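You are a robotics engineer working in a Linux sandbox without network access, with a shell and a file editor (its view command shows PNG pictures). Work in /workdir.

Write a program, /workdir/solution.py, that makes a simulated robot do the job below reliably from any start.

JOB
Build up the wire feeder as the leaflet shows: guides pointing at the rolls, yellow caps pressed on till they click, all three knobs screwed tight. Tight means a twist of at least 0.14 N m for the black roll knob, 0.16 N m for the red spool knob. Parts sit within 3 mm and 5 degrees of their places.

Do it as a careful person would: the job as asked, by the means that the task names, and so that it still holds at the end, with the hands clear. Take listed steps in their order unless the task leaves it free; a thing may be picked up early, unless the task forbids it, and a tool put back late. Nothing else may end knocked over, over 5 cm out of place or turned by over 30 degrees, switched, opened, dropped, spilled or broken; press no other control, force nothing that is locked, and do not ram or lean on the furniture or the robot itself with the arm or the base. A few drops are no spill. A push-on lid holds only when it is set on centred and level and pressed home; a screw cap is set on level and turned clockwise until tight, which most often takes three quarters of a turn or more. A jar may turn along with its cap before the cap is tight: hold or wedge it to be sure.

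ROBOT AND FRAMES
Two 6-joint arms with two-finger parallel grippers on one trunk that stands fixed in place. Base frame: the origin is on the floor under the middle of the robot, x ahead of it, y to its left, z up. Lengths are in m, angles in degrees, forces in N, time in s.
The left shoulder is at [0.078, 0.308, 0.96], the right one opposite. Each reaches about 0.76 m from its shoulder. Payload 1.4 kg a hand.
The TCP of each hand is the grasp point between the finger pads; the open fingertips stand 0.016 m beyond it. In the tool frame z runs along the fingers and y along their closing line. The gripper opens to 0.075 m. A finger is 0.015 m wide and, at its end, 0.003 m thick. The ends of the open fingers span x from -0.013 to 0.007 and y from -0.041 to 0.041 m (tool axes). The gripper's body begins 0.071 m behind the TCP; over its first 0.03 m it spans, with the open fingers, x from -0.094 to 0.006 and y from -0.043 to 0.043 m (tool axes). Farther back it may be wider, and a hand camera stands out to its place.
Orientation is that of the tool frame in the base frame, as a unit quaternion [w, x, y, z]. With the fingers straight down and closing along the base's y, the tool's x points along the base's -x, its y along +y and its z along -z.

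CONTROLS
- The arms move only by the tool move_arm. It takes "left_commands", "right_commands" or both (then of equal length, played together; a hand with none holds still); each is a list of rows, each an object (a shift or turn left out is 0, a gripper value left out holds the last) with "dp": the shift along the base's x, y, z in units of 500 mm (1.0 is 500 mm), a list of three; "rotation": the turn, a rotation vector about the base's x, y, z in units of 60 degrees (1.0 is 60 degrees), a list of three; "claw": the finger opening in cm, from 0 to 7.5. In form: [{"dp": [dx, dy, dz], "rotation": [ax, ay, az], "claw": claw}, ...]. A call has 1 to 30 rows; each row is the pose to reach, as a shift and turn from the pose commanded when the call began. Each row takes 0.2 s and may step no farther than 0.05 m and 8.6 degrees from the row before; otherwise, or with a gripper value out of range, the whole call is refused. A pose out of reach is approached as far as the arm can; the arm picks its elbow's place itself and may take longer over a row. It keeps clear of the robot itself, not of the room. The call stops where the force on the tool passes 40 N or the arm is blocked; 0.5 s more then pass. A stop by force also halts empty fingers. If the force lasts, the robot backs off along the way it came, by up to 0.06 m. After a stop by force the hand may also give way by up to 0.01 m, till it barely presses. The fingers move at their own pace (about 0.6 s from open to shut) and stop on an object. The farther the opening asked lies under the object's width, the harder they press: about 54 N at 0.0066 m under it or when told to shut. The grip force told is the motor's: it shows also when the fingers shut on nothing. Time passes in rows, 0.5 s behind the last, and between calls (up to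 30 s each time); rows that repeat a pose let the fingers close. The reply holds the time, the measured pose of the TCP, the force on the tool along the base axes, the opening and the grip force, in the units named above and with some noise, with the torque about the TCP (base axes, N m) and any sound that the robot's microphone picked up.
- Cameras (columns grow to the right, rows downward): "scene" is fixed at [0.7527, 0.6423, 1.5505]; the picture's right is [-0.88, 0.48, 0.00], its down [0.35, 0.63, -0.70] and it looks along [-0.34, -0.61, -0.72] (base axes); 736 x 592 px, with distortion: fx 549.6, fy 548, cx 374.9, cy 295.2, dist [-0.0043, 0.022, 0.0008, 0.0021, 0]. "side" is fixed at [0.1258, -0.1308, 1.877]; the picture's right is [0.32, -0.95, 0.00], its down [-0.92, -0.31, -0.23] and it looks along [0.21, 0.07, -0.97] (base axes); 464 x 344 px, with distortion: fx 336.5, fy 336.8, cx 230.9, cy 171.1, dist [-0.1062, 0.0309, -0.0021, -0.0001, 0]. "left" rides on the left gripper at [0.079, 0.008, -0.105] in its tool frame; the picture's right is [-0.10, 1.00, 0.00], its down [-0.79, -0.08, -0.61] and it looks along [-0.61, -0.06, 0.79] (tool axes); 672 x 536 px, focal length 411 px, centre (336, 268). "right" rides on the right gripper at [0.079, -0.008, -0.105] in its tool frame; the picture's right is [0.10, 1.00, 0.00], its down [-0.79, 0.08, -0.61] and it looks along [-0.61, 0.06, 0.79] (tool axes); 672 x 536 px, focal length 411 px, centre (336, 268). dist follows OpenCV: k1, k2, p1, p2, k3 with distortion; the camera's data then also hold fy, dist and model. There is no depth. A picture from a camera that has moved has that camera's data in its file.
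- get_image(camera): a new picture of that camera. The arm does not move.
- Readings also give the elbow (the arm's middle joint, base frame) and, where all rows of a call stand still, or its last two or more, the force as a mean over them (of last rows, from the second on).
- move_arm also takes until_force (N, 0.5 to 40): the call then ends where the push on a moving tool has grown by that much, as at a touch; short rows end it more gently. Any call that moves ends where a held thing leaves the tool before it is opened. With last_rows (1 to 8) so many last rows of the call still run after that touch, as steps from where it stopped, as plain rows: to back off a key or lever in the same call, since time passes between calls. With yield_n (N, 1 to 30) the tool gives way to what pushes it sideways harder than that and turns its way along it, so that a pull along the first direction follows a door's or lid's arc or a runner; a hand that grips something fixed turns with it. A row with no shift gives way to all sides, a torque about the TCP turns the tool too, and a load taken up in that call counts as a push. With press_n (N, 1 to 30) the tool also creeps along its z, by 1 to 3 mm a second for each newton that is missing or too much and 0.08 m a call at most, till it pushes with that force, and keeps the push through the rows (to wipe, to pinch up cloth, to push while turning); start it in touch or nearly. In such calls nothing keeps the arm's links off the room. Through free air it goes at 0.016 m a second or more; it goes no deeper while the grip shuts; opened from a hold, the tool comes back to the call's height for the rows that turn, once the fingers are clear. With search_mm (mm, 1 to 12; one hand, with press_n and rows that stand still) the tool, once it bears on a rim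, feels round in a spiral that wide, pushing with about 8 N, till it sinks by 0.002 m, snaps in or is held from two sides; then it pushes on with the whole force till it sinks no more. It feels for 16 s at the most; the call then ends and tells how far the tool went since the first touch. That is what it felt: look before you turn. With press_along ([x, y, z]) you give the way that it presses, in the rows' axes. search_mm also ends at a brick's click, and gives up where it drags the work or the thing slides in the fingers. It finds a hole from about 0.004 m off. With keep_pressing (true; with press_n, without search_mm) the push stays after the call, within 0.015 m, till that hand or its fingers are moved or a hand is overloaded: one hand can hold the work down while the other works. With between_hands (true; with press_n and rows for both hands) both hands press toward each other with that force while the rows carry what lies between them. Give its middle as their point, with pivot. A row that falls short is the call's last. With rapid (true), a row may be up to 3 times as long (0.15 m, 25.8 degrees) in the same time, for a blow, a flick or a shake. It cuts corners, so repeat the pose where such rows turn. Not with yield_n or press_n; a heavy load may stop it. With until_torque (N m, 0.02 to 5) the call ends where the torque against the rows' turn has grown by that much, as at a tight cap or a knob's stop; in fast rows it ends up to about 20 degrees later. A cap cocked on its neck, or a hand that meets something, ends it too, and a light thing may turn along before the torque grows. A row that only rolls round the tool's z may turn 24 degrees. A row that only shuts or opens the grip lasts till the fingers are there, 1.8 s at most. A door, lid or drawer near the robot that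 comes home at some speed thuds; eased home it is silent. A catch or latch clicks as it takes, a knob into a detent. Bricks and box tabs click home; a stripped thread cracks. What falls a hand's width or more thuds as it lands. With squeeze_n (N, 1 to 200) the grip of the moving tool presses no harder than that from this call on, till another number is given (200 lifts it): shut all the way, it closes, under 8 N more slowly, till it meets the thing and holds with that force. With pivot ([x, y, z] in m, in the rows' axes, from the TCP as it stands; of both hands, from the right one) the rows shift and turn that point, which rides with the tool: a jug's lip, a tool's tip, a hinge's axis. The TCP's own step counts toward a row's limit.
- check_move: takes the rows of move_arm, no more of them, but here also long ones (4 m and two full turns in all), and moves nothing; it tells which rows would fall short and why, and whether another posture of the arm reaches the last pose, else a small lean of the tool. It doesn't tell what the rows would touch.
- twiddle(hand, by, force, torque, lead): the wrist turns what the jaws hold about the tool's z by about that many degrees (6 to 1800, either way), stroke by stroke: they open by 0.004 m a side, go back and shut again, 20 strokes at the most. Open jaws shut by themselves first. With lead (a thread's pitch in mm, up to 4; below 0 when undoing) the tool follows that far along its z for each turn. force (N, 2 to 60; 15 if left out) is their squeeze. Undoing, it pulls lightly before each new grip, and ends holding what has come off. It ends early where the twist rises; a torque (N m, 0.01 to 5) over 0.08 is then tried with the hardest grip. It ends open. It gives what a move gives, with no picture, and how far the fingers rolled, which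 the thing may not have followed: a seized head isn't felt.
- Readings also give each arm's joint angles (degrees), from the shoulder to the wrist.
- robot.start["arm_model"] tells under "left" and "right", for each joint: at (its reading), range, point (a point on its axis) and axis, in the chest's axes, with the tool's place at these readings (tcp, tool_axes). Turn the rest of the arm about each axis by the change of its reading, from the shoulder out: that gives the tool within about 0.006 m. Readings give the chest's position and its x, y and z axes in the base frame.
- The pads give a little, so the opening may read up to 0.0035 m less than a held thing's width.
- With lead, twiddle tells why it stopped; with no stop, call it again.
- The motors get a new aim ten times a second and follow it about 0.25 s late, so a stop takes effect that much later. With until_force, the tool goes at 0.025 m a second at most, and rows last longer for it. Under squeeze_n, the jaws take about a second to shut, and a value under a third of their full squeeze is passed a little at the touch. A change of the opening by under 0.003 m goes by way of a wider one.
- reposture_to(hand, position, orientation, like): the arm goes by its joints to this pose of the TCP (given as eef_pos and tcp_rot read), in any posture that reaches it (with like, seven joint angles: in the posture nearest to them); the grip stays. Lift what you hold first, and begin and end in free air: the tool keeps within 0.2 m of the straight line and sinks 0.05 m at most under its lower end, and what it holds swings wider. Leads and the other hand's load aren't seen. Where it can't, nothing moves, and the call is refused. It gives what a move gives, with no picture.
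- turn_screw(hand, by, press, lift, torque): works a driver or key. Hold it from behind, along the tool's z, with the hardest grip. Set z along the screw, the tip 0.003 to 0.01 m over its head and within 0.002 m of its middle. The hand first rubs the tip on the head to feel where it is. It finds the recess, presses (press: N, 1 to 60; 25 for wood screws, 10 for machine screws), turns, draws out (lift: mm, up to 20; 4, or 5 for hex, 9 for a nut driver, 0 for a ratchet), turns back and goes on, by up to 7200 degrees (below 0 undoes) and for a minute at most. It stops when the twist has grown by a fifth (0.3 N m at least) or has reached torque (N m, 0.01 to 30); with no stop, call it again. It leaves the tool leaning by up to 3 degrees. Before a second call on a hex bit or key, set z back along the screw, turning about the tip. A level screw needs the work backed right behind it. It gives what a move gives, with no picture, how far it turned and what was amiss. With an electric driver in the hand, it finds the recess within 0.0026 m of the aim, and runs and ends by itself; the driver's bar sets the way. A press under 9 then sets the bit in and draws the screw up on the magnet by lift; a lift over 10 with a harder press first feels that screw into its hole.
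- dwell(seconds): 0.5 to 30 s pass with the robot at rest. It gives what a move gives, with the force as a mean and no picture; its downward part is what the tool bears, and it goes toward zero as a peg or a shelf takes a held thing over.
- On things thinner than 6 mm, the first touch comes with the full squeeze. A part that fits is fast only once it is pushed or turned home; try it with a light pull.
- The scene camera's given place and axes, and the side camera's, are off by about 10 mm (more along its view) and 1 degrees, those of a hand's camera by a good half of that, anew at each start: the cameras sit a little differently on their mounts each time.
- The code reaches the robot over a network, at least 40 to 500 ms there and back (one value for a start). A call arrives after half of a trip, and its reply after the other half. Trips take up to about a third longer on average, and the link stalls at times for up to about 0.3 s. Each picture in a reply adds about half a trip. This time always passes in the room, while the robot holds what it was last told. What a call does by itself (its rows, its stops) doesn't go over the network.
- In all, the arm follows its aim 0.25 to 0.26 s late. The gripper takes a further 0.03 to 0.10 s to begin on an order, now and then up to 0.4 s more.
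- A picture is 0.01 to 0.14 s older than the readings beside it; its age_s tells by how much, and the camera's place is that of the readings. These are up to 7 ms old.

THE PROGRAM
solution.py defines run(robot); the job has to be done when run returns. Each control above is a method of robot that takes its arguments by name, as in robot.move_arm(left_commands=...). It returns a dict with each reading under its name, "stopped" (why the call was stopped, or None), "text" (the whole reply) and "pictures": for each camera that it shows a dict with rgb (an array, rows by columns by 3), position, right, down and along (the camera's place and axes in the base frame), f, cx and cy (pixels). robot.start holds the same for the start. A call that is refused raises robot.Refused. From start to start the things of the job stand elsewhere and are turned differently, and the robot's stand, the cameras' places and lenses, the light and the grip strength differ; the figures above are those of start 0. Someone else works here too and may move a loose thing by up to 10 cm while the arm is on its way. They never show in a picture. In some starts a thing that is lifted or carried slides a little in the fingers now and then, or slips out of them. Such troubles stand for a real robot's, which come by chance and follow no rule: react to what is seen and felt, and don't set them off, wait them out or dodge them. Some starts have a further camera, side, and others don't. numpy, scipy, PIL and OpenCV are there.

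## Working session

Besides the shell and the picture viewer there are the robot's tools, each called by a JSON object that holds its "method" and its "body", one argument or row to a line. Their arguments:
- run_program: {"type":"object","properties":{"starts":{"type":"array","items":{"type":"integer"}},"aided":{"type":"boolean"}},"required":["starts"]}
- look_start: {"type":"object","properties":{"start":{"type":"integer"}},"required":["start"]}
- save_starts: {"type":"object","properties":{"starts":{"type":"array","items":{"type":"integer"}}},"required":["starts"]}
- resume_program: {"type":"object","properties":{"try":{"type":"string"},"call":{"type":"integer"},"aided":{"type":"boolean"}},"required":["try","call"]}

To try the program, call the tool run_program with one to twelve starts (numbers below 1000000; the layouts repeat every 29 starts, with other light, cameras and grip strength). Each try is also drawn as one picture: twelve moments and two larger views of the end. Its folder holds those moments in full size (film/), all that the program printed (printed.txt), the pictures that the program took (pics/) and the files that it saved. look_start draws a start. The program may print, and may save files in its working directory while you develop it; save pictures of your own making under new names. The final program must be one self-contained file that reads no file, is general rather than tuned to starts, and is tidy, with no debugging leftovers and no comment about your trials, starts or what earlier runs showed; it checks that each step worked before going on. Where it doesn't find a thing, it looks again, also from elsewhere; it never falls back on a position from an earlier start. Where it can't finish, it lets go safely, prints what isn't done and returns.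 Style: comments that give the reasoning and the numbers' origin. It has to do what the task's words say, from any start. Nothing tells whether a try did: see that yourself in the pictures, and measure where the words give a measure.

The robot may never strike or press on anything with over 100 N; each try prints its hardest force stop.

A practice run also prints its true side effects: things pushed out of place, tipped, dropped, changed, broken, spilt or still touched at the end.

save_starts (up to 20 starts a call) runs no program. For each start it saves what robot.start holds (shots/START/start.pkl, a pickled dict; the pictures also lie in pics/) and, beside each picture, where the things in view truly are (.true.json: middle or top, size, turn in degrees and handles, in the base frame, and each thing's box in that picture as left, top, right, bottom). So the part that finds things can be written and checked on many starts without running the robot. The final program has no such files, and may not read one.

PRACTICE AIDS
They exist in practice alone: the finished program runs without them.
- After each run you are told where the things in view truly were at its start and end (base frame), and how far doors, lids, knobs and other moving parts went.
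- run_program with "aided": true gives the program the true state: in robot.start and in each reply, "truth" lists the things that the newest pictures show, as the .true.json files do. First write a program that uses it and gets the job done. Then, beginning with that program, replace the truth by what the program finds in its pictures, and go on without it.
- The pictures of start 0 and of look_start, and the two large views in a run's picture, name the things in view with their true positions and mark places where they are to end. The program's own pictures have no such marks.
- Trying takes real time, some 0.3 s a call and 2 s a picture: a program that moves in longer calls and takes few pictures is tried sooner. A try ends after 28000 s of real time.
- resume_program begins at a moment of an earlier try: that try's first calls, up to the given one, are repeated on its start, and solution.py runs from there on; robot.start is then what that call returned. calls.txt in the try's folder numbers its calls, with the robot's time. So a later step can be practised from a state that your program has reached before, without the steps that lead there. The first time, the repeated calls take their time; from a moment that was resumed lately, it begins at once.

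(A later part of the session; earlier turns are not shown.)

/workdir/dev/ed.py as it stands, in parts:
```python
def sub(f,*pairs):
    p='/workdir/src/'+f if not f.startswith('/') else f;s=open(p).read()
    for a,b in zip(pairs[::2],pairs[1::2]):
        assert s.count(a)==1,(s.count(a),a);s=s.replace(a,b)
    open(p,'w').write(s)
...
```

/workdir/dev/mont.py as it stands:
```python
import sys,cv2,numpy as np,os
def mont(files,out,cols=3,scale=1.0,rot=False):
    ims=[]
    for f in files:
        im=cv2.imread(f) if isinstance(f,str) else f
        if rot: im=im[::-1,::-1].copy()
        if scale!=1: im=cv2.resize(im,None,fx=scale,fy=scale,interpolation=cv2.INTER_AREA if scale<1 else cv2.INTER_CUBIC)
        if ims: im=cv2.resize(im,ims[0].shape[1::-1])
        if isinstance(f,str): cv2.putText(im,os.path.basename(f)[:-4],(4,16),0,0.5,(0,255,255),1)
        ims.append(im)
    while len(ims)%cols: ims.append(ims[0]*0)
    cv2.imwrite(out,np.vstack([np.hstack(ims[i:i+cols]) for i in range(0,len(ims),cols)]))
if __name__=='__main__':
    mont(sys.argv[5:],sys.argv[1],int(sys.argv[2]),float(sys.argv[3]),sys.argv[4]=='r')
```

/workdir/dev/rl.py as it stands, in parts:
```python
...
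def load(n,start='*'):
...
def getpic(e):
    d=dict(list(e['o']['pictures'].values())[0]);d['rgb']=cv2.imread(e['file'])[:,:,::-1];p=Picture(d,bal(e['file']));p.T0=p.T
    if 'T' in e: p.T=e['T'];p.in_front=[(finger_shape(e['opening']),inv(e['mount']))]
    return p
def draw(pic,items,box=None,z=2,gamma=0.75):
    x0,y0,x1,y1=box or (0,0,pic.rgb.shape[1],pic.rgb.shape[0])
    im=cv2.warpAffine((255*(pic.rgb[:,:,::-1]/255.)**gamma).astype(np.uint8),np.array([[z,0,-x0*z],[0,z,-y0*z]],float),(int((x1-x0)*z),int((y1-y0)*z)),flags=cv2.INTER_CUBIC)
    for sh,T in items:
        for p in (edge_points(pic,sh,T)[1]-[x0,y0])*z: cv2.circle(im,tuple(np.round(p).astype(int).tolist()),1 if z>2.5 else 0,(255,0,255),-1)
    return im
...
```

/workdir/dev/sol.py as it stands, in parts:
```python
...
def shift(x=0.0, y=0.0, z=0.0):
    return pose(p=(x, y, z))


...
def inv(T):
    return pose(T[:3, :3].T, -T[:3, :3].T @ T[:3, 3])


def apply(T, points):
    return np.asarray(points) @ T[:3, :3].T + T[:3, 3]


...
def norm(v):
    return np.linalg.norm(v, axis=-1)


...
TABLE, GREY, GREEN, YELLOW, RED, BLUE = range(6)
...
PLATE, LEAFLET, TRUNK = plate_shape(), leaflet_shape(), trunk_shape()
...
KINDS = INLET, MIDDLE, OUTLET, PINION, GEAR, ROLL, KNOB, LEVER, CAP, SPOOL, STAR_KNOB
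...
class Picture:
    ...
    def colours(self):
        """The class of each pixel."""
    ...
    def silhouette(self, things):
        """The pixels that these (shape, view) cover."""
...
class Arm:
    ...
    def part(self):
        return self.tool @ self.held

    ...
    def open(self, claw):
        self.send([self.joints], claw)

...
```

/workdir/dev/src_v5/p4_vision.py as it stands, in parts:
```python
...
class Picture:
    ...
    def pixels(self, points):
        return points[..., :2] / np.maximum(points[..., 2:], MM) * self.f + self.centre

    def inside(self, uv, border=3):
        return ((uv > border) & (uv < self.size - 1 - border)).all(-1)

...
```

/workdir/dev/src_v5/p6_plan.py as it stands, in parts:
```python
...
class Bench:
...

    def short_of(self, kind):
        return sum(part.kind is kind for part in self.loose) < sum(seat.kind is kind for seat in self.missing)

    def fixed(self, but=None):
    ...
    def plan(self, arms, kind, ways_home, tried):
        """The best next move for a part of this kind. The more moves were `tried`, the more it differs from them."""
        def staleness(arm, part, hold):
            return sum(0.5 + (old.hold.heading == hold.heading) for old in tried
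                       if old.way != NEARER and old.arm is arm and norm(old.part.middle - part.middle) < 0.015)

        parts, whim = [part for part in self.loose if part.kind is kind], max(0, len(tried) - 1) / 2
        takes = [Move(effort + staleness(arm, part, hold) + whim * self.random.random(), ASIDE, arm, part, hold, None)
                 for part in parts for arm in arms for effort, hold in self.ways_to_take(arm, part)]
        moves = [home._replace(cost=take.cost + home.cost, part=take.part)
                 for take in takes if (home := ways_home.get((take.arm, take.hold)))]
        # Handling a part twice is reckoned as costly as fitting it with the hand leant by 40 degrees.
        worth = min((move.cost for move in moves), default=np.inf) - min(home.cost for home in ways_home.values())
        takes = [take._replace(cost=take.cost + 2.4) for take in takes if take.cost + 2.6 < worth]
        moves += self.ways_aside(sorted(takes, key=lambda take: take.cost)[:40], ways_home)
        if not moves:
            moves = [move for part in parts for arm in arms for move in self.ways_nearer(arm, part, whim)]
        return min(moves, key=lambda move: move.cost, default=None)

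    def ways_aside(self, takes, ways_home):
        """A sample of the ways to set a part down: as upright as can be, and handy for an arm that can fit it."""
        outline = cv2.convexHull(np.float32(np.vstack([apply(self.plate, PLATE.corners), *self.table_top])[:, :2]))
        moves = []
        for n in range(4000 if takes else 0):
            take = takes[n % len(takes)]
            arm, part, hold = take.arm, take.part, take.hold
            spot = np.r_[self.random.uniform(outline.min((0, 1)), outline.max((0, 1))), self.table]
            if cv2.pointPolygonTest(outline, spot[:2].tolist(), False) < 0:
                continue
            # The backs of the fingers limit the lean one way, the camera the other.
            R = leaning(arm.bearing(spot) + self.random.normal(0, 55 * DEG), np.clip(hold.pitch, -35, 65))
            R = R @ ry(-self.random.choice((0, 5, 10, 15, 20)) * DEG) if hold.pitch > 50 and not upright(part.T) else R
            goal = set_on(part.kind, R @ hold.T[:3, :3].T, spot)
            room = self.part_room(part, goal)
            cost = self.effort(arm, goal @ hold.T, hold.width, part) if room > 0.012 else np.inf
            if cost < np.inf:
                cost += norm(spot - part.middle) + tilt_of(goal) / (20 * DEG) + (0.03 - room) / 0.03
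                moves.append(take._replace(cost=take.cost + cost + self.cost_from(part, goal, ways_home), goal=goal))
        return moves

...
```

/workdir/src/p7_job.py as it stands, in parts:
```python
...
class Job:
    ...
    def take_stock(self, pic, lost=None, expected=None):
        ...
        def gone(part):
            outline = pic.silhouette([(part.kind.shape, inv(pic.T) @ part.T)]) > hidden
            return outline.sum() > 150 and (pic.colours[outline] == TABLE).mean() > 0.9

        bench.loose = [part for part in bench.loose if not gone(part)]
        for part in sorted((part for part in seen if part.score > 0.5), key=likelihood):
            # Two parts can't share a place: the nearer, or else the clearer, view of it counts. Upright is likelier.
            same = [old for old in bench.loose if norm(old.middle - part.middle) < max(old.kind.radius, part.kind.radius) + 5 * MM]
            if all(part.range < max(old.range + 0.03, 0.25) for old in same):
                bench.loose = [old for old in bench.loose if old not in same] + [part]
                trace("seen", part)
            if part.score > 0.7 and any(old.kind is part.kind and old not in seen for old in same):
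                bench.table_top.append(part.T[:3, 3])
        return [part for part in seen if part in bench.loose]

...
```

```bash
cd /workdir/runs; sed -n '395,426p' 025_start97/out.txt | cut -c1-230; sed -n '330,338p' 025_start97/out.txt | cut -c1-230; cd ../dev; python - <<'E'
import pickle,numpy as np
L=pickle.load(open('../runs/025_start97/log.pkl','rb'))
p=-1
for e in L:
    if e['kind']=='get_image':p+=1
    if e['kind']=='note' and e['tag']=='seen' and ('cap' in e['part'] or 'arm' in e['part']): print(p,e['part'],(e['P'][:3,3]*1e3).round(),round(e['score'],2),round(np.degrees(np.arccos(e['P'][2,2]))))
E
cat pics.py
```

```text
1722s c820 p100 on seat yellow pivot cap 0.91 154 [-0.6 -0.6 2.3 -0.4 0.2 0.2]
1722s c820 p100 done yellow pivot cap ([0.439, 0.37, 0.816], 153.0, 0)
1722s c820 p100 move yellow pivot cap left 1.08 H 15 16.00 [317.0 -109.3 748.7] [490.3 316.8 804.6]
1736s c825 p101 tracked 0.00
1744s c829 p102 tracked 0.00
1754s c833 p103 tracked 0.00
yellow pivot cap: the part is not found within reach
1763s c837 p104 move yellow pivot cap right 14.83 A -95 16.00 [413.7 -419.4 745.7] [408.9 151.8 743.9]
1787s c845 p105 tracked 0.00
1796s c849 p106 tracked 0.00
1805s c853 p107 tracked 0.00
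1805s c853 p107 move yellow pivot cap right 15.25 A -70 16.00 [446.5 -663.5 746.0] [525.2 61.0 741.6]
1820s c857 p108 tracked 0.00
1830s c861 p109 tracked 0.00
1844s c865 p110 tracked 0.00
1844s c865 p110 move yellow pivot cap right -1.35 N  0.00 [421.9 -637.7 744.1] [340.1 -606.4 744.1]
1868s c869 p111 tracked 0.00
1877s c873 p112 tracked 0.00
1888s c877 p113 tracked 0.00
1888s c877 p113 move yellow pivot cap right 0.45 N  0.00 [359.8 -366.0 745.2] [310.2 -380.8 745.2]
1914s c881 p114 tracked 0.00
1923s c885 p115 tracked 0.00
1932s c889 p116 tracked 0.00
1932s c889 p116 move yellow pivot cap right 1.33 N  0.00 [427.7 -836.8 744.4] [354.4 -790.3 744.3]
1952s c894 p117 tracked 0.00
1963s c899 p118 tracked 0.00
1973s c903 p119 tracked 0.00
yellow pivot cap: the part is not found within reach
2014s c922 p123 move yellow pivot cap left 1.78 H 20 16.00 [521.7 45.3 745.3] [490.3 316.8 804.6]
2023s c926 p124 close 0 0.93 [1.0 -2.3 2.9 -0.1 0.5 -0.4]
2023s c926 p124 settle [2.6 1.9 -0.9 -0.1 -0.1 -0.5] True
2026s c927 p124 settle [1.8 -0.1 -0.6 0.7 -0.4 -0.5] True
1536s c729 p84 align 0.77 390 [0.4 -0.1 1.3]
1536s c729 p84 on seat red pressure arm 0.83 559 [-0.1 -0.5 -0.3 -0.7 -0.5 0.6]
1536s c729 p84 done red pressure arm ([0.445, 0.348, 0.794], -45.0, 0)
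red pressure arm: the part is not found within reach
1567s c746 p88 move red pressure arm left 2.79 H 30 58.00 [606.6 108.3 747.5] [504.3 302.5 779.1]
1575s c750 p89 tracked 0.03
1585s c755 p90 tracked 0.02
1585s c755 p90 move red pressure arm left 3.41 H 35 58.00 [641.8 144.2 750.5] [504.3 302.5 779.1]
1595s c759 p91 close 0 0.90 [-0.5 0.5 1.8 0.4 -0.1 -0.1]
6 yellow pivot cap [530.  48. 740.] 0.52 0
6 yellow pivot cap [ 317. -109.  740.] 0.56 0
6 red pressure arm [610. 113. 739.] 0.58 0
6 red pressure arm [611. 113. 739.] 0.68 0
6 yellow pivot cap [529.  49. 740.] 0.82 0
6 red pressure arm [370. 575. 739.] 0.57 0
6 yellow pivot cap [530.  50. 740.] 0.85 0
7 yellow pivot cap [ 64. 613. 740.] 0.89 0
9 red pressure arm [609. 114. 739.] 0.83 0
9 yellow pivot cap [528.  49. 741.] 0.9 0
20 yellow pivot cap [525.  46. 738.] 0.92 0
20 yellow pivot cap [524.  49. 737.] 0.64 0
20 red pressure arm [608. 115. 733.] 0.82 0
51 red pressure arm [372. 574. 737.] 0.88 0
54 red pressure arm [373. 575. 738.] 0.86 0
82 red pressure arm [372. 575. 738.] 0.86 0
87 yellow pivot cap [ 67. 615. 737.] 0.9 0
88 red pressure arm [604. 110. 762.] 0.77 180
88 red pressure arm [607. 108. 735.] 0.77 0
89 red pressure arm [642. 144. 739.] 0.9 0
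90 red pressure arm [642. 144. 762.] 0.8 180
90 red pressure arm [642. 144. 738.] 0.91 0
91 red pressure arm [642. 145. 740.] 0.9 1
98 yellow pivot cap [ 66. 613. 742.] 0.91 0
104 yellow pivot cap [ 414. -428.  746.] 0.56 90
104 yellow pivot cap [ 380. -390.  744.] 0.57 89
104 yellow pivot cap [ 360. -370.  738.] 0.53 0
104 yellow pivot cap [ 360. -374.  745.] 0.66 90
107 yellow pivot cap [ 446. -672.  746.] 0.54 90
107 yellow pivot cap [ 414. -638.  744.] 0.56 90
107 yellow pivot cap [ 473. -697.  744.] 0.62 90
108 yellow pivot cap [ 482. -786.  744.] 0.55 90
108 yellow pivot cap [ 438. -755.  745.] 0.66 90
109 yellow pivot cap [ 419. -837.  744.] 0.51 89
109 yellow pivot cap [ 453. -854.  744.] 0.54 90
109 yellow pivot cap [ 505. -923.  744.] 0.54 90
109 yellow pivot cap [ 479. -897.  744.] 0.61 90
123 yellow pivot cap [520.  47. 754.] 0.6 180
123 yellow pivot cap [522.  45. 737.] 0.58 0
124 yellow pivot cap [523.  43. 740.] 0.93 1
from rl import *
from mont import mont
import sys
n=int(sys.argv[1]);ims=[]
K={k.name:k for k in KINDS};load=lru_cache(None)(load)
for a in sys.argv[2:]:
    if ':' in a: st,a=a.split(':')
    k=int(a);L,P=load(n,st);e=P[k];p=getpic(e)
    im=draw(p,[(K[x['part']].shape,inv(p.T)@x['P']) for x in e['notes'] if x['tag']=='seen'],z=1,gamma=.85);cv2.putText(im,f'{st}:{k}',(4,26),0,.9,(0,255,255),2);ims.append(im)
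mont(ims,'/workdir/v/p.png',min(3,len(ims)),0.75 if len(ims)>2 else 1)
```

```bash
cd /workdir/dev; python pics.py 25 97:6 20 104 107 109 88; python - <<'E'
import pickle,numpy as np
L=pickle.load(open('../runs/025_start97/log.pkl','rb'))
E
```

```text
(no output)
```

View /workdir/v/p.png

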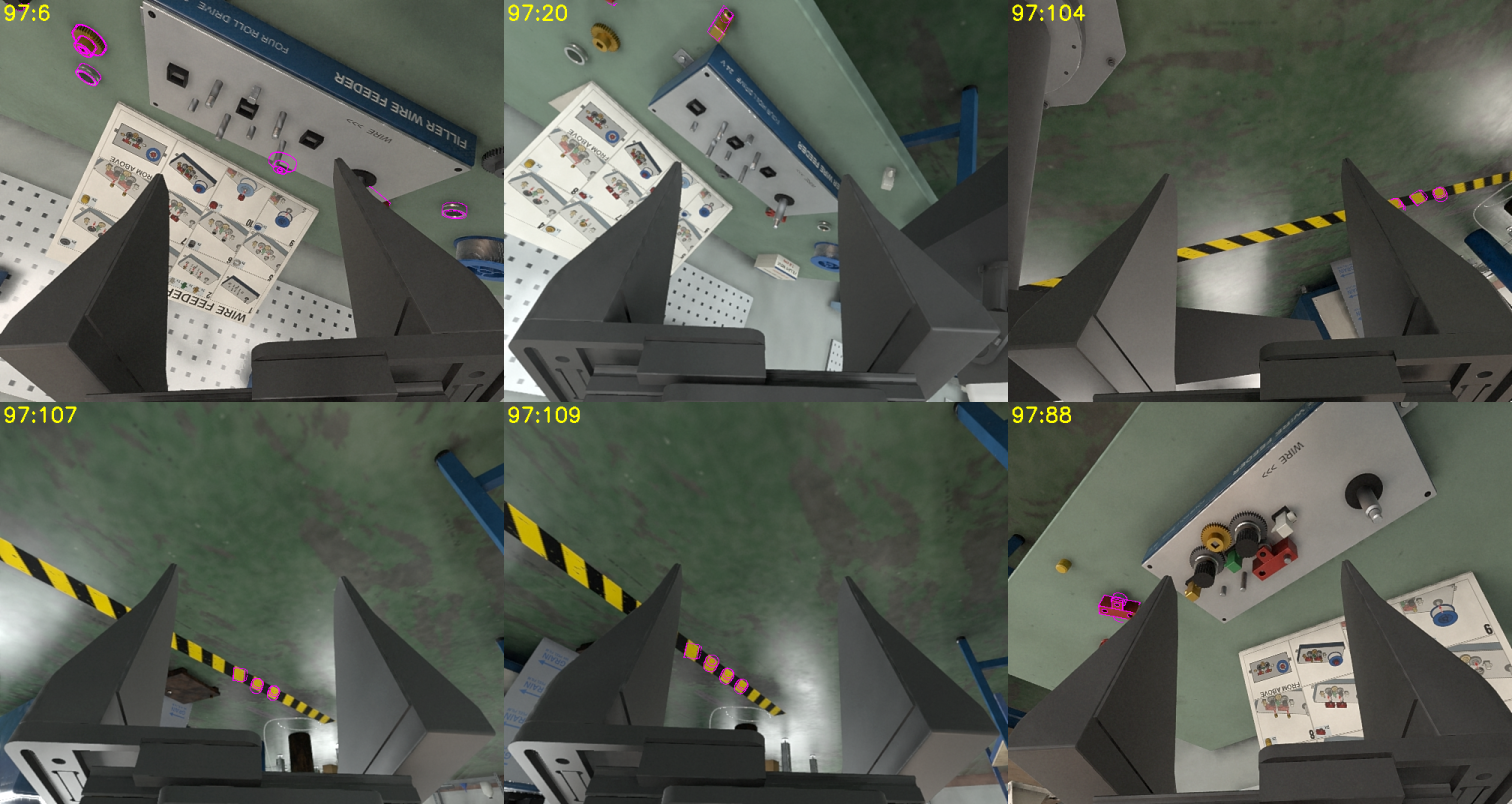

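```bash
cd /workdir/dev; python - <<'E'
import pickle,numpy as np
L=pickle.load(open('../runs/025_start97/log.pkl','rb'))
p=-1
for e in L:
    if e['kind']=='get_image':p+=1
    if e['kind']=='note' and e['tag']=='seen' and min(np.linalg.norm(e['P'][:2,3]-c) for c in [(.525,.046),(.608,.113)])<.04: print(p,e['part'],(e['P'][:3,3]*1e3).round(),round(e['score'],2),round(np.degrees(np.arccos(e['P'][2,2]))))
E
cat rl.py; cat ../src/p4_vision.py
```

```text
6 yellow pivot cap [530.  48. 740.] 0.52 0
6 red pressure arm [610. 113. 739.] 0.58 0
6 red pressure arm [611. 113. 739.] 0.68 0
6 yellow pivot cap [529.  49. 740.] 0.82 0
6 yellow pivot cap [530.  50. 740.] 0.85 0
9 red pressure arm [609. 114. 739.] 0.83 0
9 yellow pivot cap [528.  49. 741.] 0.9 0
20 yellow pivot cap [525.  46. 738.] 0.92 0
20 yellow pivot cap [524.  49. 737.] 0.64 0
20 red pressure arm [608. 115. 733.] 0.82 0
88 red pressure arm [604. 110. 762.] 0.77 180
88 red pressure arm [607. 108. 735.] 0.77 0
123 yellow pivot cap [520.  47. 754.] 0.6 180
123 yellow pivot cap [522.  45. 737.] 0.58 0
124 yellow pivot cap [523.  43. 740.] 0.93 1
import pickle,glob,cv2,numpy as np,os
from sol import *
np.set_printoptions(precision=2,suppress=True,linewidth=220)
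U=np.array([1e3]*3+[1/DEG]*3)
def rdir(n,start='*'): return glob.glob(f'/workdir/runs/{int(n):03d}_start{start}')[0]
def load(n,start='*'):
    d=rdir(n,start);L=pickle.load(open(d+'/log.pkl','rb'))
    fs=sorted([f for f in glob.glob(d+'/pics/*.png') if not f.split('/')[-1].startswith('000_')],key=lambda f:int(f.split('/')[-1].split('_')[0]))
    P=[]
    for i,e in enumerate(L):
        if e['kind']=='get_image':
            e['file']=fs[len(P)];P.append(e);e['i']=i
            if L[i+1].get('tag')=='look': e.update({k:v for k,v in L[i+1].items() if k not in('kind','tag')})
            e['notes']=[]
            for x in L[i+2:]:
                if x['kind']!='note':break
                e['notes'].append(x)
    return L,P
@lru_cache(None)
def _bal(f): return white_balance(cv2.GaussianBlur(cv2.imread(f)[:,:,::-1].astype(np.float32),(0,0),.7))
def bal(f): return _bal(os.path.dirname(f)+'/000_'+f.split('_')[-1])
def getpic(e):
    d=dict(list(e['o']['pictures'].values())[0]);d['rgb']=cv2.imread(e['file'])[:,:,::-1];p=Picture(d,bal(e['file']));p.T0=p.T
    if 'T' in e: p.T=e['T'];p.in_front=[(finger_shape(e['opening']),inv(e['mount']))]
    return p
def draw(pic,items,box=None,z=2,gamma=0.75):
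    x0,y0,x1,y1=box or (0,0,pic.rgb.shape[1],pic.rgb.shape[0])
    im=cv2.warpAffine((255*(pic.rgb[:,:,::-1]/255.)**gamma).astype(np.uint8),np.array([[z,0,-x0*z],[0,z,-y0*z]],float),(int((x1-x0)*z),int((y1-y0)*z)),flags=cv2.INTER_CUBIC)
    for sh,T in items:
        for p in (edge_points(pic,sh,T)[1]-[x0,y0])*z: cv2.circle(im,tuple(np.round(p).astype(int).tolist()),1 if z>2.5 else 0,(255,0,255),-1)
    return im
def crop(pic,sh,T,size=300,pad=6,items=None,text=None):
    uv=pic.pixels(apply(T,np.vstack([s[2] for s in sh.solids])));c=(uv.max(0)+uv.min(0))/2;r=np.ptp(uv,axis=0).max()/2+pad
    im=cv2.resize(draw(pic,[(sh,T)] if items is None else items,(c[0]-r,c[1]-r,c[0]+r,c[1]+r),size/(2*r)),(size,size))
    if text: cv2.putText(im,text,(3,14),0,.45,(0,255,255),1)
    return im


# ----------------------------------------------------------------------- vision
# `view` always is the pose of a shape in the frame of the camera.

def tints(rgb):
    """The log ratios red/green and blue/green of each pixel, which shadows leave alone."""
    log = np.log(cv2.GaussianBlur(rgb, (0, 0), 0.8) + 8)
    return log[..., ::2] - log[..., 1:2]


def white_balance(rgb):
    """Gains that undo a camera's colour cast. In a wide view the grey things are the least green of all that is pale."""
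    pale = tints(rgb).reshape(-1, 2)
    pale = pale[norm(pale - np.median(pale, 0)) < 0.3]
    red, blue = np.median(pale[pale.sum(1) >= np.percentile(pale.sum(1), 70)], 0)
    return np.exp(np.float32([-red, 0, -blue]))


class Picture:
    """An undistorted picture; T is the camera's pose in the base frame."""

    def __init__(self, data, balance=None):
        self.rgb, self.f = np.ascontiguousarray(data["rgb"]), data["f"]
        # Pixel centres are at whole numbers here and at halves in the camera's data.
        self.centre = np.array([data["cx"], data["cy"]]) - 0.5
        self.size = np.array(self.rgb.shape[1::-1])
        if "dist" in data:
            given, square = (np.array([[self.f, 0, self.centre[0]], [0, fy, self.centre[1]], [0, 0, 1]])
                             for fy in (data["fy"], self.f))
            self.rgb = cv2.undistort(self.rgb, given, np.array(data["dist"]), None, square)
        axes = np.array([data["right"], data["down"], data["along"]]).T
        self.T = pose(Rotation.from_matrix(axes).as_matrix(), data["position"])
        self.smooth = cv2.GaussianBlur(self.rgb.astype(np.float32), (0, 0), 0.7)
        self.balance = white_balance(self.smooth) if balance is None else balance
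        self.gradient = [cv2.Scharr(self.smooth, -1, *order) / 32 for order in ((1, 0), (0, 1))]
        self.in_front = []      # (shape, view) of known things that may hide others
        self.maps = {}

    def pixels(self, points):
        return points[..., :2] / np.maximum(points[..., 2:], MM) * self.f + self.centre

    def inside(self, uv, border=3):
        return ((uv > border) & (uv < self.size - 1 - border)).all(-1)

    def rays(self, uv):
        xy = (np.asarray(uv) - self.centre) / self.f
        return np.concatenate([xy, np.ones_like(xy[..., :1])], -1)

    def on_level(self, uv, z):
        """Where the rays through these pixels meet the level plane at height z."""
        rays = self.rays(uv) @ self.T[:3, :3].T
        return self.T[:3, 3] + rays * (z - self.T[2, 3]) / np.minimum(rays[..., 2:], -0.01)

    def edges_across(self, uv, normals, reach):
        """Offsets and weights of the four clearest edges along each normal."""
        steps = np.arange(-reach, reach + 1.0)
        grid = (uv[:, None] + steps[:, None] * normals[:, None]).astype(np.float32)
        gx, gy = (cv2.remap(g, grid, None, cv2.INTER_CUBIC) for g in self.gradient)
        nx, ny = normals[:, 0, None, None], normals[:, 1, None, None]
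        across, along = norm(gx * nx + gy * ny), norm(gy * nx - gx * ny)
        a, b, c = across[:, :-2], across[:, 1:-1], across[:, 2:]
        # An edge counts only as far as it runs the way of the model's edge.
        strength = np.where((b > a) & (b >= c), np.maximum(b - 1.5 * along[:, 1:-1], 0), 0)
        offset = steps[1:-1] + 0.5 * (a - c) / np.minimum(a - 2 * b + c, -1e-6)
        best = np.argsort(-strength, 1)[:, :4]
        strength, offset = (np.take_along_axis(v, best, 1) for v in (strength, offset))
        # Three grey levels a pixel is just clear of the cameras' grain.
        weight = strength ** 2 / (strength ** 2 + 9) * np.sqrt(strength / (strength[:, :1] + 1e-6))
        return np.clip(offset, -reach, reach), weight

    def edge_maps(self, shrink):
        """For eight directions, how much each pixel stands out as an edge of that direction."""
        if shrink not in self.maps:
            small = cv2.resize(self.smooth, None, fx=1 / shrink, fy=1 / shrink, interpolation=cv2.INTER_AREA)
            gx, gy = (cv2.Scharr(small, -1, *order) / 32 for order in ((1, 0), (0, 1)))
            xx, xy, yy = (np.einsum("ijk,ijk->ij", *pair) for pair in ((gx, gx), (gx, gy), (gy, gy)))
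            turns = np.arange(8, dtype=np.float32) * np.float32(np.pi / 8)
            across = [np.sqrt(np.abs(c * c * xx + 2 * c * s * xy + s * s * yy))
                      for c, s in zip(np.cos(turns), np.sin(turns))]
            edges = [1 - 16 / (16 + np.maximum(across[k] - across[k - 4], 0) ** 2) for k in range(8)]
            self.maps[shrink] = np.array([cv2.GaussianBlur(e, (0, 0), 1.2) - cv2.blur(e, (17, 17)) / 2 for e in edges])
        return self.maps[shrink]

    @cached_property
    def colours(self):
        """The class of each pixel."""
        tint = tints(self.smooth * self.balance)
        # The table is the commonest pale green. Grey lies (0.15, 0.10) from it.
        counts, red, blue = np.histogram2d(*tint[::3, ::3].reshape(-1, 2).T, 15, [(-0.23, -0.08), (-0.19, -0.04)],
                                           weights=self.smooth[::3, ::3, 1].ravel() ** 2)
        i, j = np.unravel_index(cv2.blur(counts, (3, 3)).argmax(), counts.shape)
        tint = tint - (red[i:i + 2].mean(), blue[j:j + 2].mean())
        colours = np.where(norm(tint) < 0.08, TABLE, GREY)
        tint = tint - (0.15, 0.10)
        hue, vivid = np.arctan2(tint[..., 1], tint[..., 0]), norm(tint) > 0.4
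        for colour, angle in ((GREEN, -146), (YELLOW, -76), (RED, -8), (BLUE, 138)):
            colours[vivid & (np.abs(wrap(hue - angle * DEG)) < 34 * DEG)] = colour
        return colours

    def silhouette(self, things):
        """The pixels that these (shape, view) cover."""
        mask = np.zeros(self.size[::-1], np.uint8)
        for shape, view in things:
            for _, _, corners in shape.solids:
                points = apply(view, corners)
                ahead, behind = points[points[:, 2] > 0.01], points[points[:, 2] <= 0.01, None]
                if len(ahead):      # a solid is cut off 10 mm before the camera
                    cuts = ahead + (behind - ahead) * (ahead[:, 2:] - 0.01) / (ahead - behind)[..., 2:]
                    uv = self.pixels(np.vstack([ahead, *cuts]))
                    cv2.fillConvexPoly(mask, cv2.convexHull(np.round(uv).astype(np.int32)), 1)
        return mask


def edge_points(pic, shape, view):
    """Indices, pixels and normals of the shape's edge points that show in the picture."""
    i = shape.visible(inv(view)[:3, 3])
    points = apply(view, shape.points[i])
    i = i[(points[:, 2] > 0.03) & pic.inside(pic.pixels(points))]
    for other, other_view in pic.in_front:
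        back = inv(other_view)
        i = i[~other.hides(back[:3, 3], apply(back @ view, shape.points[i]), 0.7 * MM)]
    points = apply(view, shape.points[i])
    uv = pic.pixels(points)
    along = unit(pic.pixels(points + shape.along[i] @ view[:3, :3].T * 1e-4) - uv)
    return i, uv, np.c_[-along[:, 1], along[:, 0]]


class Fit:
    """Pulls a shape's edges onto those in the picture, from coarse to fine.

    `spread` is the uncertainty of the guess (shift and turn in the shape's frame),
    `blurs` the capture ranges in pixels. Gives view, its information matrix, and
    score: the share of the edge points that found an edge.
    """

    def __init__(self, pic, shape, guess, spread, blurs=(3, 1.5, 0.8)):
        self.view, self.information, self.score, self.count = guess, np.zeros((6, 6)), 0.0, 0
        prior = np.diag(1 / np.square(spread))
        for blur in blurs:
            i, uv, normals = edge_points(pic, shape, self.view)
            if len(i) < 12:
                return
            offsets, weights = pic.edges_across(uv, normals, int(2.5 * blur + 3))
            for _ in range(5):
                points = apply(self.view, shape.points[i])
                misses = offsets - ((pic.pixels(points) - uv) * normals).sum(1)[:, None]
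                votes = weights * np.exp(-0.5 * (misses / blur) ** 2)
                total = votes.sum(1)
                miss, found = (votes * misses).sum(1) / (total + 1e-9), total / (total + 0.25)
                pull = np.c_[normals, -(normals * points[:, :2]).sum(1) / points[:, 2]]
                pull = pull * pic.f / points[:, 2:] @ self.view[:3, :3]
                J = np.c_[pull, np.cross(shape.points[i], pull)]
                weighted = J.T * found / (1.5 * blur) ** 2
                step = np.linalg.solve(weighted @ J + prior,
                                       weighted @ miss - prior @ untwist(inv(guess) @ self.view))
                self.view = self.view @ twist(step)
        self.information, self.score, self.count = weighted @ J, found.mean() / 0.8, len(i)


def spread(across, up, tilt, turn):
    """Uncertainty of a pose, given in mm and degrees."""
    return np.array([across * MM, across * MM, up * MM, tilt * DEG, tilt * DEG, turn * DEG])


def slide(pic, shape, view, radius, normal):
    """Shifts a guess by up to `radius`, within the plane of that normal, to where its edges match best."""
    i, uv, normals = edge_points(pic, shape, view)
    if len(i) < 12:
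        return 0.0, view
    middle = apply(view, shape.points[i].mean(0))
    shrink = 2 if pic.f / middle[2] * MM > 1.8 else 1
    reach, every = int(radius * pic.f / middle[2] / shrink) + 1, len(i) // 150 + 1
    maps, steps = pic.edge_maps(shrink), np.arange(-reach, reach + 1)
    u, v = ((uv[::every] + 0.5) / shrink).astype(int).T[..., None, None]
    direction = np.round(np.arctan2(normals[::every, 1], normals[::every, 0]) * 8 / np.pi).astype(int) % 8
    match = maps[direction[:, None, None], np.clip(v + steps[:, None], 0, maps.shape[1] - 1),
                 np.clip(u + steps, 0, maps.shape[2] - 1)].mean(0)
    dv, du = np.unravel_index(match.argmax(), match.shape)
    ray = pic.rays(pic.pixels(middle) + shrink * steps[[du, dv]])
    return match.max(), shift(*(ray * (middle @ normal) / (ray @ normal) - middle)) @ view


def match_part(pic, kind, guesses, radius, doubt, ground=None):
    """The best fit of a part within `radius` of any of the guessed views. Without a ground, it is in the hand."""
    normal = np.array([0, 0, 1]) if ground is None else pic.T[2, :3]
    slid = sorted((slide(pic, kind.shape, view, radius, normal) for view in guesses), key=lambda s: -s[0])
    fits = []
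    for _, view in slid:
        steps = [untwist(inv(fit.view) @ view) for fit in fits]
        if len(fits) < 5 and all(norm(s[:3]) > 2 * MM or norm(s[3:]) > doubt[3:].max() * 2 for s in steps):
            fits.append(Fit(pic, kind.shape, view, doubt))
    fit = max(fits, key=lambda fit: fit.score if ground is None else judge(pic, kind, fit, ground))
    if kind.detailed and pic.f / fit.view[2, 3] * MM > 1.6:
        fit = max((Fit(pic, kind.detailed, fit.view @ spin(turn * DEG), doubt, (1.5, 1.2, 1, 0.8))
                   for turn in (range(-12, 13, 2) if kind is PINION else range(-4, 5, 2))), key=lambda fit: fit.score)
    return fit


def set_on(kind, R, place):
    """The pose of a part so turned, with its middle over the place and its lowest point level with it."""
    return pose(R, place - np.r_[(R @ kind.middle)[:2], (kind.shape.corners @ R[2]).min()])


@lru_cache(None)
def falls(kind):
    """The ways a part can have tipped over: onto each face of its hull above which its middle stays."""
    faces, turns = ConvexHull(kind.shape.corners).equations, {}
    for face in faces:
        foot = np.r_[kind.middle - (face @ np.r_[kind.middle, 1]) * face[:3], 1]
        tilt, side = np.arccos(np.clip(-face[2], -1, 1)), np.arctan2(face[1], face[0])
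        # Rolls and spool are alike both ways up, and the guides are too slim to land on their heads.
        if (faces @ foot).max() < 1e-6 and 15 < tilt / DEG < (175 if kind in (ROLL, SPOOL, *GUIDES) else 181):
            turns[round(tilt / (10 * DEG)), round(side / (90 * DEG)) % 4 * (kind.period >= 180)] = ry(tilt) @ rz(-side)
    return list(turns.values())


def resting(kind, place, tipped=False):
    """The poses in which a part can rest with its middle over this place."""
    turns = itertools.product(ANY, falls(kind)) if tipped else itertools.product(range(0, kind.period, 15), [np.eye(3)])
    return [set_on(kind, rz(heading * DEG) @ R, place) for heading, R in turns]


class Sighting:
    """A loose part: how well it matched, its kind and pose, and how far off the camera was."""

    def __init__(self, score, kind, T, distance):
        self.score, self.kind, self.T, self.range = score, kind, T, distance
        self.middle = apply(T, kind.middle)


def judge(pic, kind, fit, ground):
    """A fit's score, lessened as far as the part's colour fails to fill its outline and end there."""
    free = pic.silhouette(pic.in_front) == 0
    outline = pic.silhouette([(kind.shape, fit.view)])
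    band = int(4 * MM * pic.f / max(fit.view[2, 3], 0.05)) + 2
    near, far = (cv2.dilate(outline, np.ones((2 * r + 1, 2 * r + 1))) for r in (2, band))
    inside, around, own = (outline > 0) & free, (far > near) & free, pic.colours == kind.colour
    table = around & (pic.colours == TABLE)
    if (own & inside).sum() < 20 or not around.any():
        return 0.0
    if table.any():
        shade = np.log((np.median(pic.smooth[own & inside]) + 8) / (np.median(pic.smooth[table]) + 8))
        if not kind.shade[0] < shade < kind.shade[1]:
            return 0.0
    filled = 0.5 if kind in (ROLL, SPOOL) else 0.8      # these show the table or wire too
    shown = fit.count / len((kind.shape.visible(inv(fit.view)[:3, 3])))
    apart = 0.8 if kind.colour == ground else (1 - own[around].mean()) ** 2
    return fit.score * min(1, own[inside].mean() / filled) * apart * min(1, 0.5 + shown)


def sight(pic, kind, poses, radius, ground=TABLE):
    """The part as it is best matched within `radius` of one of these poses, on a ground of that colour."""
    fit = match_part(pic, kind, [inv(pic.T) @ T for T in poses], radius, spread(4, 2, 0.5, 10), ground)
    return Sighting(judge(pic, kind, fit, ground), kind, pic.T @ fit.view, norm(fit.view[:3, 3]))


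def spot_parts(pic, kinds, z, within, tipped=False):
    """Parts of these kinds that rest at height z, at places for which `within` holds."""
    hidden = cv2.dilate(pic.silhouette(pic.in_front), np.ones((7, 7)))
    sightings = []
    for colour in {kind.colour for kind in kinds}:
        mask = ((pic.colours == colour) & (hidden == 0)).astype(np.uint8)
        mask = cv2.morphologyEx(mask, cv2.MORPH_OPEN, np.ones((2, 2)))
        outlines, nesting = cv2.findContours(mask, cv2.RETR_CCOMP, cv2.CHAIN_APPROX_SIMPLE)
        for n, outline in enumerate(outlines):
            blob = cv2.moments(cv2.convexHull(outline))
            if blob["m00"] < 60 or nesting[0, n, 3] >= 0:
                continue
            uv, rivals = np.array([blob["m10"], blob["m01"]]) / blob["m00"], []
            for kind in (kind for kind in kinds if kind.colour == colour):
                place = pic.on_level(uv, z + kind.middle[2]) - kind.middle
                poses, sightline = resting(kind, place, tipped), pic.T[:3, 3] - place
                corners = pic.pixels(apply(inv(pic.T) @ poses[0], kind.shape.corners))
                # A far or grazing view tells too little of where a thing is.
                clear = norm(sightline) < (0.75 if unit(sightline)[2] > np.sin(20 * DEG) else 0.25)
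                if clear and within(place) and 0.35 < blob["m00"] / cv2.contourArea(cv2.convexHull(np.float32(corners))) < 2:
                    rivals.append(sight(pic, kind, poses, 4 * MM + kind.radius / 3))
            for best in sorted(rivals, key=lambda part: part.score)[-1:]:
                # What the picture's border cuts off may be the corner of anything.
                best.score *= 1 if pic.inside(outline, 1).all() else 0.76
                sightings.append(best)
    return sightings


def find_plate(pic, z):
    """Finds the plate by its three black sockets in a row and the black spool seat.

    z, the height of its top, need only be roughly right: the scale is fitted too.
    """
    log, grey = np.log(pic.smooth.mean(2) + 10), (pic.colours == GREY).astype(np.float32)
    size = int(0.045 * pic.f / (pic.T[2, 3] - z)) | 1
    darkness = cv2.GaussianBlur(cv2.morphologyEx(log, cv2.MORPH_BLACKHAT, np.ones((size, size))), (0, 0), size / 10)
    darkness *= cv2.blur(grey, (size, size)) ** 2
    peaks = (darkness == cv2.dilate(darkness, np.ones((size // 2, size // 2)))) & (darkness > 0.2)
    spots = pic.on_level(np.argwhere(peaks)[:, ::-1], z)
    dark = np.array([(*xy, 4) for xy in (*SOCKETS, SPINDLE)]) * MM
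    bare = np.array([(x, y, 0) for x in (-145, -60, -35, 125, 150) for y in (-50, 55)]) * MM
    beside = np.array([(x, y, -42) for x in (-120, 0, 120) for y in (-115, 115)] + [(-215, 40, -42), (215, 40, -42)]) * MM
    evidence = ((dark, 2 * np.minimum(darkness, 0.5)), (bare, grey - 2 * darkness), (beside, pic.colours == TABLE))
    guesses = []
    for (a, b), (i, j) in itertools.product(itertools.permutations(spots[norm(spots[:, :2]) < 0.9], 2),
                                            ((0, 1), (0, 2), (1, 2))):
        scale = norm(dark[j] - dark[i]) / norm(b - a)
        if 0.8 < scale < 1.25:
            socket = pic.T[:3, 3] + scale * (a - pic.T[:3, 3])
            view = inv(pic.T) @ pose(rz(np.arctan2(*(b - a)[1::-1])), socket) @ shift(*-dark[i])
            total = 0
            for points, image in evidence:
                u, v = np.clip(np.round(pic.pixels(apply(view, points))), 0, pic.size - 1).astype(int).T
                total += image[v, u].mean()
            guesses.append((total, view))
    guesses.sort(key=lambda guess: -guess[0])
    fits = [Fit(pic, PLATE, view, spread(15, 20, 3, 3), (8, 6, 4, 3, 2, 1.2, 0.8)) for _, view in guesses[:5]]
    return max(fits, key=lambda fit: fit.score, default=None)


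def find_leaflet(pic, plate):
    """Fits the outline of the leaflet, which stands on the table somewhere behind the plate."""
    views = [inv(pic.T) @ plate @ shift(x, 0.17, -PLATE_HEIGHT) @ spin(turn * DEG)
             for x in (-0.1, 0, 0.1) for turn in range(-30, 31, 2)]
    slid = sorted((slide(pic, LEAFLET, view, 0.07, pic.T[2, :3]) for view in views), key=lambda s: -s[0])
    return max((Fit(pic, LEAFLET, view, spread(10, 1, 0.3, 2)) for _, view in slid[:8]),
               key=lambda fit: fit.score * np.sqrt(fit.count))
```

```bash
cd /workdir/dev; cat > t.py <<'E'
from rl import *
from mont import mont
L,P=load(25,'97');K={k.name:k for k in KINDS}
parts=[(K['yellow pivot cap'],shift(.524,.049,.737)),(K['red pressure arm'],[x['P'] for x in P[20]['notes'] if x['tag']=='seen' and 'arm' in x['part']][-1])]
ims=[]
for k in range(14,89):
    e=P[k];p=getpic(e)
    hid=p.silhouette(p.in_front+[(PLATE,inv(p.T)@e['plate'])])
    for kind,T in parts:
        o=p.silhouette([(kind.shape,inv(p.T)@T)])>hid
        if o.sum()>150:
            f=(p.colours[o]==TABLE).mean();print(k,e['side'],kind.name,o.sum(),round(f,2))
            if f>.9: ims.append(draw(p,[(kind.shape,inv(p.T)@T),(PLATE,inv(p.T)@e['plate'])],z=1))
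mont(ims[:6],'/workdir/v/p.png',3,.75)
E
python t.py
```

```text
15 right yellow pivot cap 536 0.92
15 right red pressure arm 1903 0.46
16 right red pressure arm 1130 0.35
17 right red pressure arm 2956 0.2
18 right yellow pivot cap 434 0.06
18 right red pressure arm 4101 0.11
21 right yellow pivot cap 241 0.16
21 right red pressure arm 338 0.08
23 right yellow pivot cap 368 0.05
23 right red pressure arm 1243 0.06
24 right yellow pivot cap 373 0.02
24 right red pressure arm 1305 0.06
25 right yellow pivot cap 318 0.12
25 right red pressure arm 1319 0.08
30 right red pressure arm 523 1.0
31 left red pressure arm 603 0.14
35 left red pressure arm 164 0.0
36 left red pressure arm 1436 0.12
37 left red pressure arm 1474 0.11
38 left red pressure arm 2605 0.2
39 left red pressure arm 2013 0.56
40 left red pressure arm 1732 0.66
41 left red pressure arm 4415 0.5
42 left red pressure arm 9953 0.44
43 left red pressure arm 2948 0.29
44 left red pressure arm 2995 0.2
45 left red pressure arm 3026 0.28
46 left red pressure arm 3152 0.26
48 left yellow pivot cap 607 0.21
48 left red pressure arm 715 0.35
49 left yellow pivot cap 671 0.14
49 left red pressure arm 2322 0.13
50 left yellow pivot cap 720 0.15
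50 left red pressure arm 1118 0.34
52 left red pressure arm 2698 0.19
53 left red pressure arm 3311 0.24
55 left yellow pivot cap 687 0.13
56 left yellow pivot cap 737 0.22
58 left yellow pivot cap 543 0.34
58 left red pressure arm 1358 0.23
60 left red pressure arm 3190 0.09
61 left yellow pivot cap 704 0.22
61 left red pressure arm 897 0.49
62 left red pressure arm 2052 0.21
63 left red pressure arm 2524 0.19
64 left red pressure arm 16699 0.15
65 left yellow pivot cap 753 0.27
65 left red pressure arm 2708 0.34
66 left red pressure arm 2042 0.22
67 left red pressure arm 3752 0.2
68 left red pressure arm 3989 0.19
69 left yellow pivot cap 410 0.16
69 left red pressure arm 590 0.29
74 left red pressure arm 907 0.0
75 left yellow pivot cap 186 0.76
75 left red pressure arm 4234 0.17
76 left red pressure arm 4642 0.15
77 left yellow pivot cap 450 0.22
77 left red pressure arm 1481 0.21
83 left red pressure arm 600 0.5
84 left red pressure arm 1632 0.21
86 left yellow pivot cap 509 0.16
86 left red pressure arm 2422 0.09
88 left yellow pivot cap 322 0.15
88 left red pressure arm 1274 0.12
```

View /workdir/v/p.png

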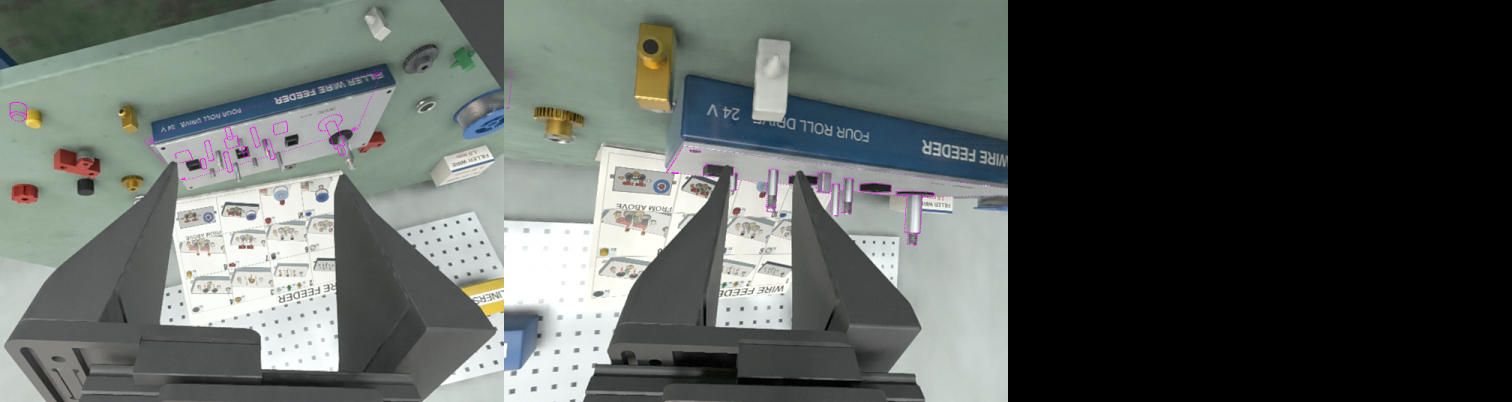

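```bash
cd /workdir/dev; python - <<'E'
from ed import *
sub('p4_vision.py','''        self.middle = apply(T, kind.middle)

''','''        self.middle = apply(T, kind.middle)
        self.confirmed = False      # whether another picture has shown it there too

''')
sub('p6_plan.py','''    def short_of(self, kind):
        return sum(part.kind is kind for part in self.loose) < sum(seat.kind is kind for seat in self.missing)
''','''    def outline(self):
        """As much of the table as is known to be there."""
        return cv2.convexHull(np.float32(np.vstack([apply(self.plate, PLATE.corners), *self.table_top])[:, :2]))

    def stock(self, kind):
        """The loose parts of a kind. Beyond the table, a mark on the floor can look like one, but not twice in one place."""
        return [part for part in self.loose if part.kind is kind
                and (part.confirmed or cv2.pointPolygonTest(self.outline(), part.middle[:2].tolist(), True) > -0.12)]

    def short_of(self, kind):
        return len(self.stock(kind)) < sum(seat.kind is kind for seat in self.missing)
''','''        parts, whim = [part for part in self.loose if part.kind is kind], max''','''        parts, whim = self.stock(kind), max''',
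'''        outline = cv2.convexHull(np.float32(np.vstack([apply(self.plate, PLATE.corners), *self.table_top])[:, :2]))
        moves = []
''','''        outline, moves = self.outline(), []
''')
sub('p7_job.py','''            outline = pic.silhouette([(part.kind.shape, inv(pic.T) @ part.T)]) > hidden
            return outline.sum() > 150 and (pic.colours[outline] == TABLE).mean() > 0.9
''','''            whole = pic.silhouette([(part.kind.shape, inv(pic.T) @ part.T)])
            shown = whole > hidden
            return (pic.inside(pic.pixels(apply(inv(pic.T), part.middle)), 20) and shown.sum() > max(150, whole.sum() / 2)
                    and (pic.colours[shown] == TABLE).mean() > 0.9)
''','''            if all(part.range < max(old.range + 0.03, 0.25) for old in same):
''','''            for old in same:
                if old.kind is part.kind and (old.confirmed or old not in seen):
                    old.confirmed = part.confirmed = True
            if all(part.range < max(old.range + 0.03, 0.25) for old in same):
''','''            if part.score > 0.7 and any(old.kind is part.kind and old not in seen for old in same):
''','''            if part.score > 0.7 and part.confirmed:
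''')
E
python build.py; sed -i 's/range(14,89)/range(89,123)/' t.py; python t.py | grep cap
```

```text
89 left yellow pivot cap 392 1.0
```

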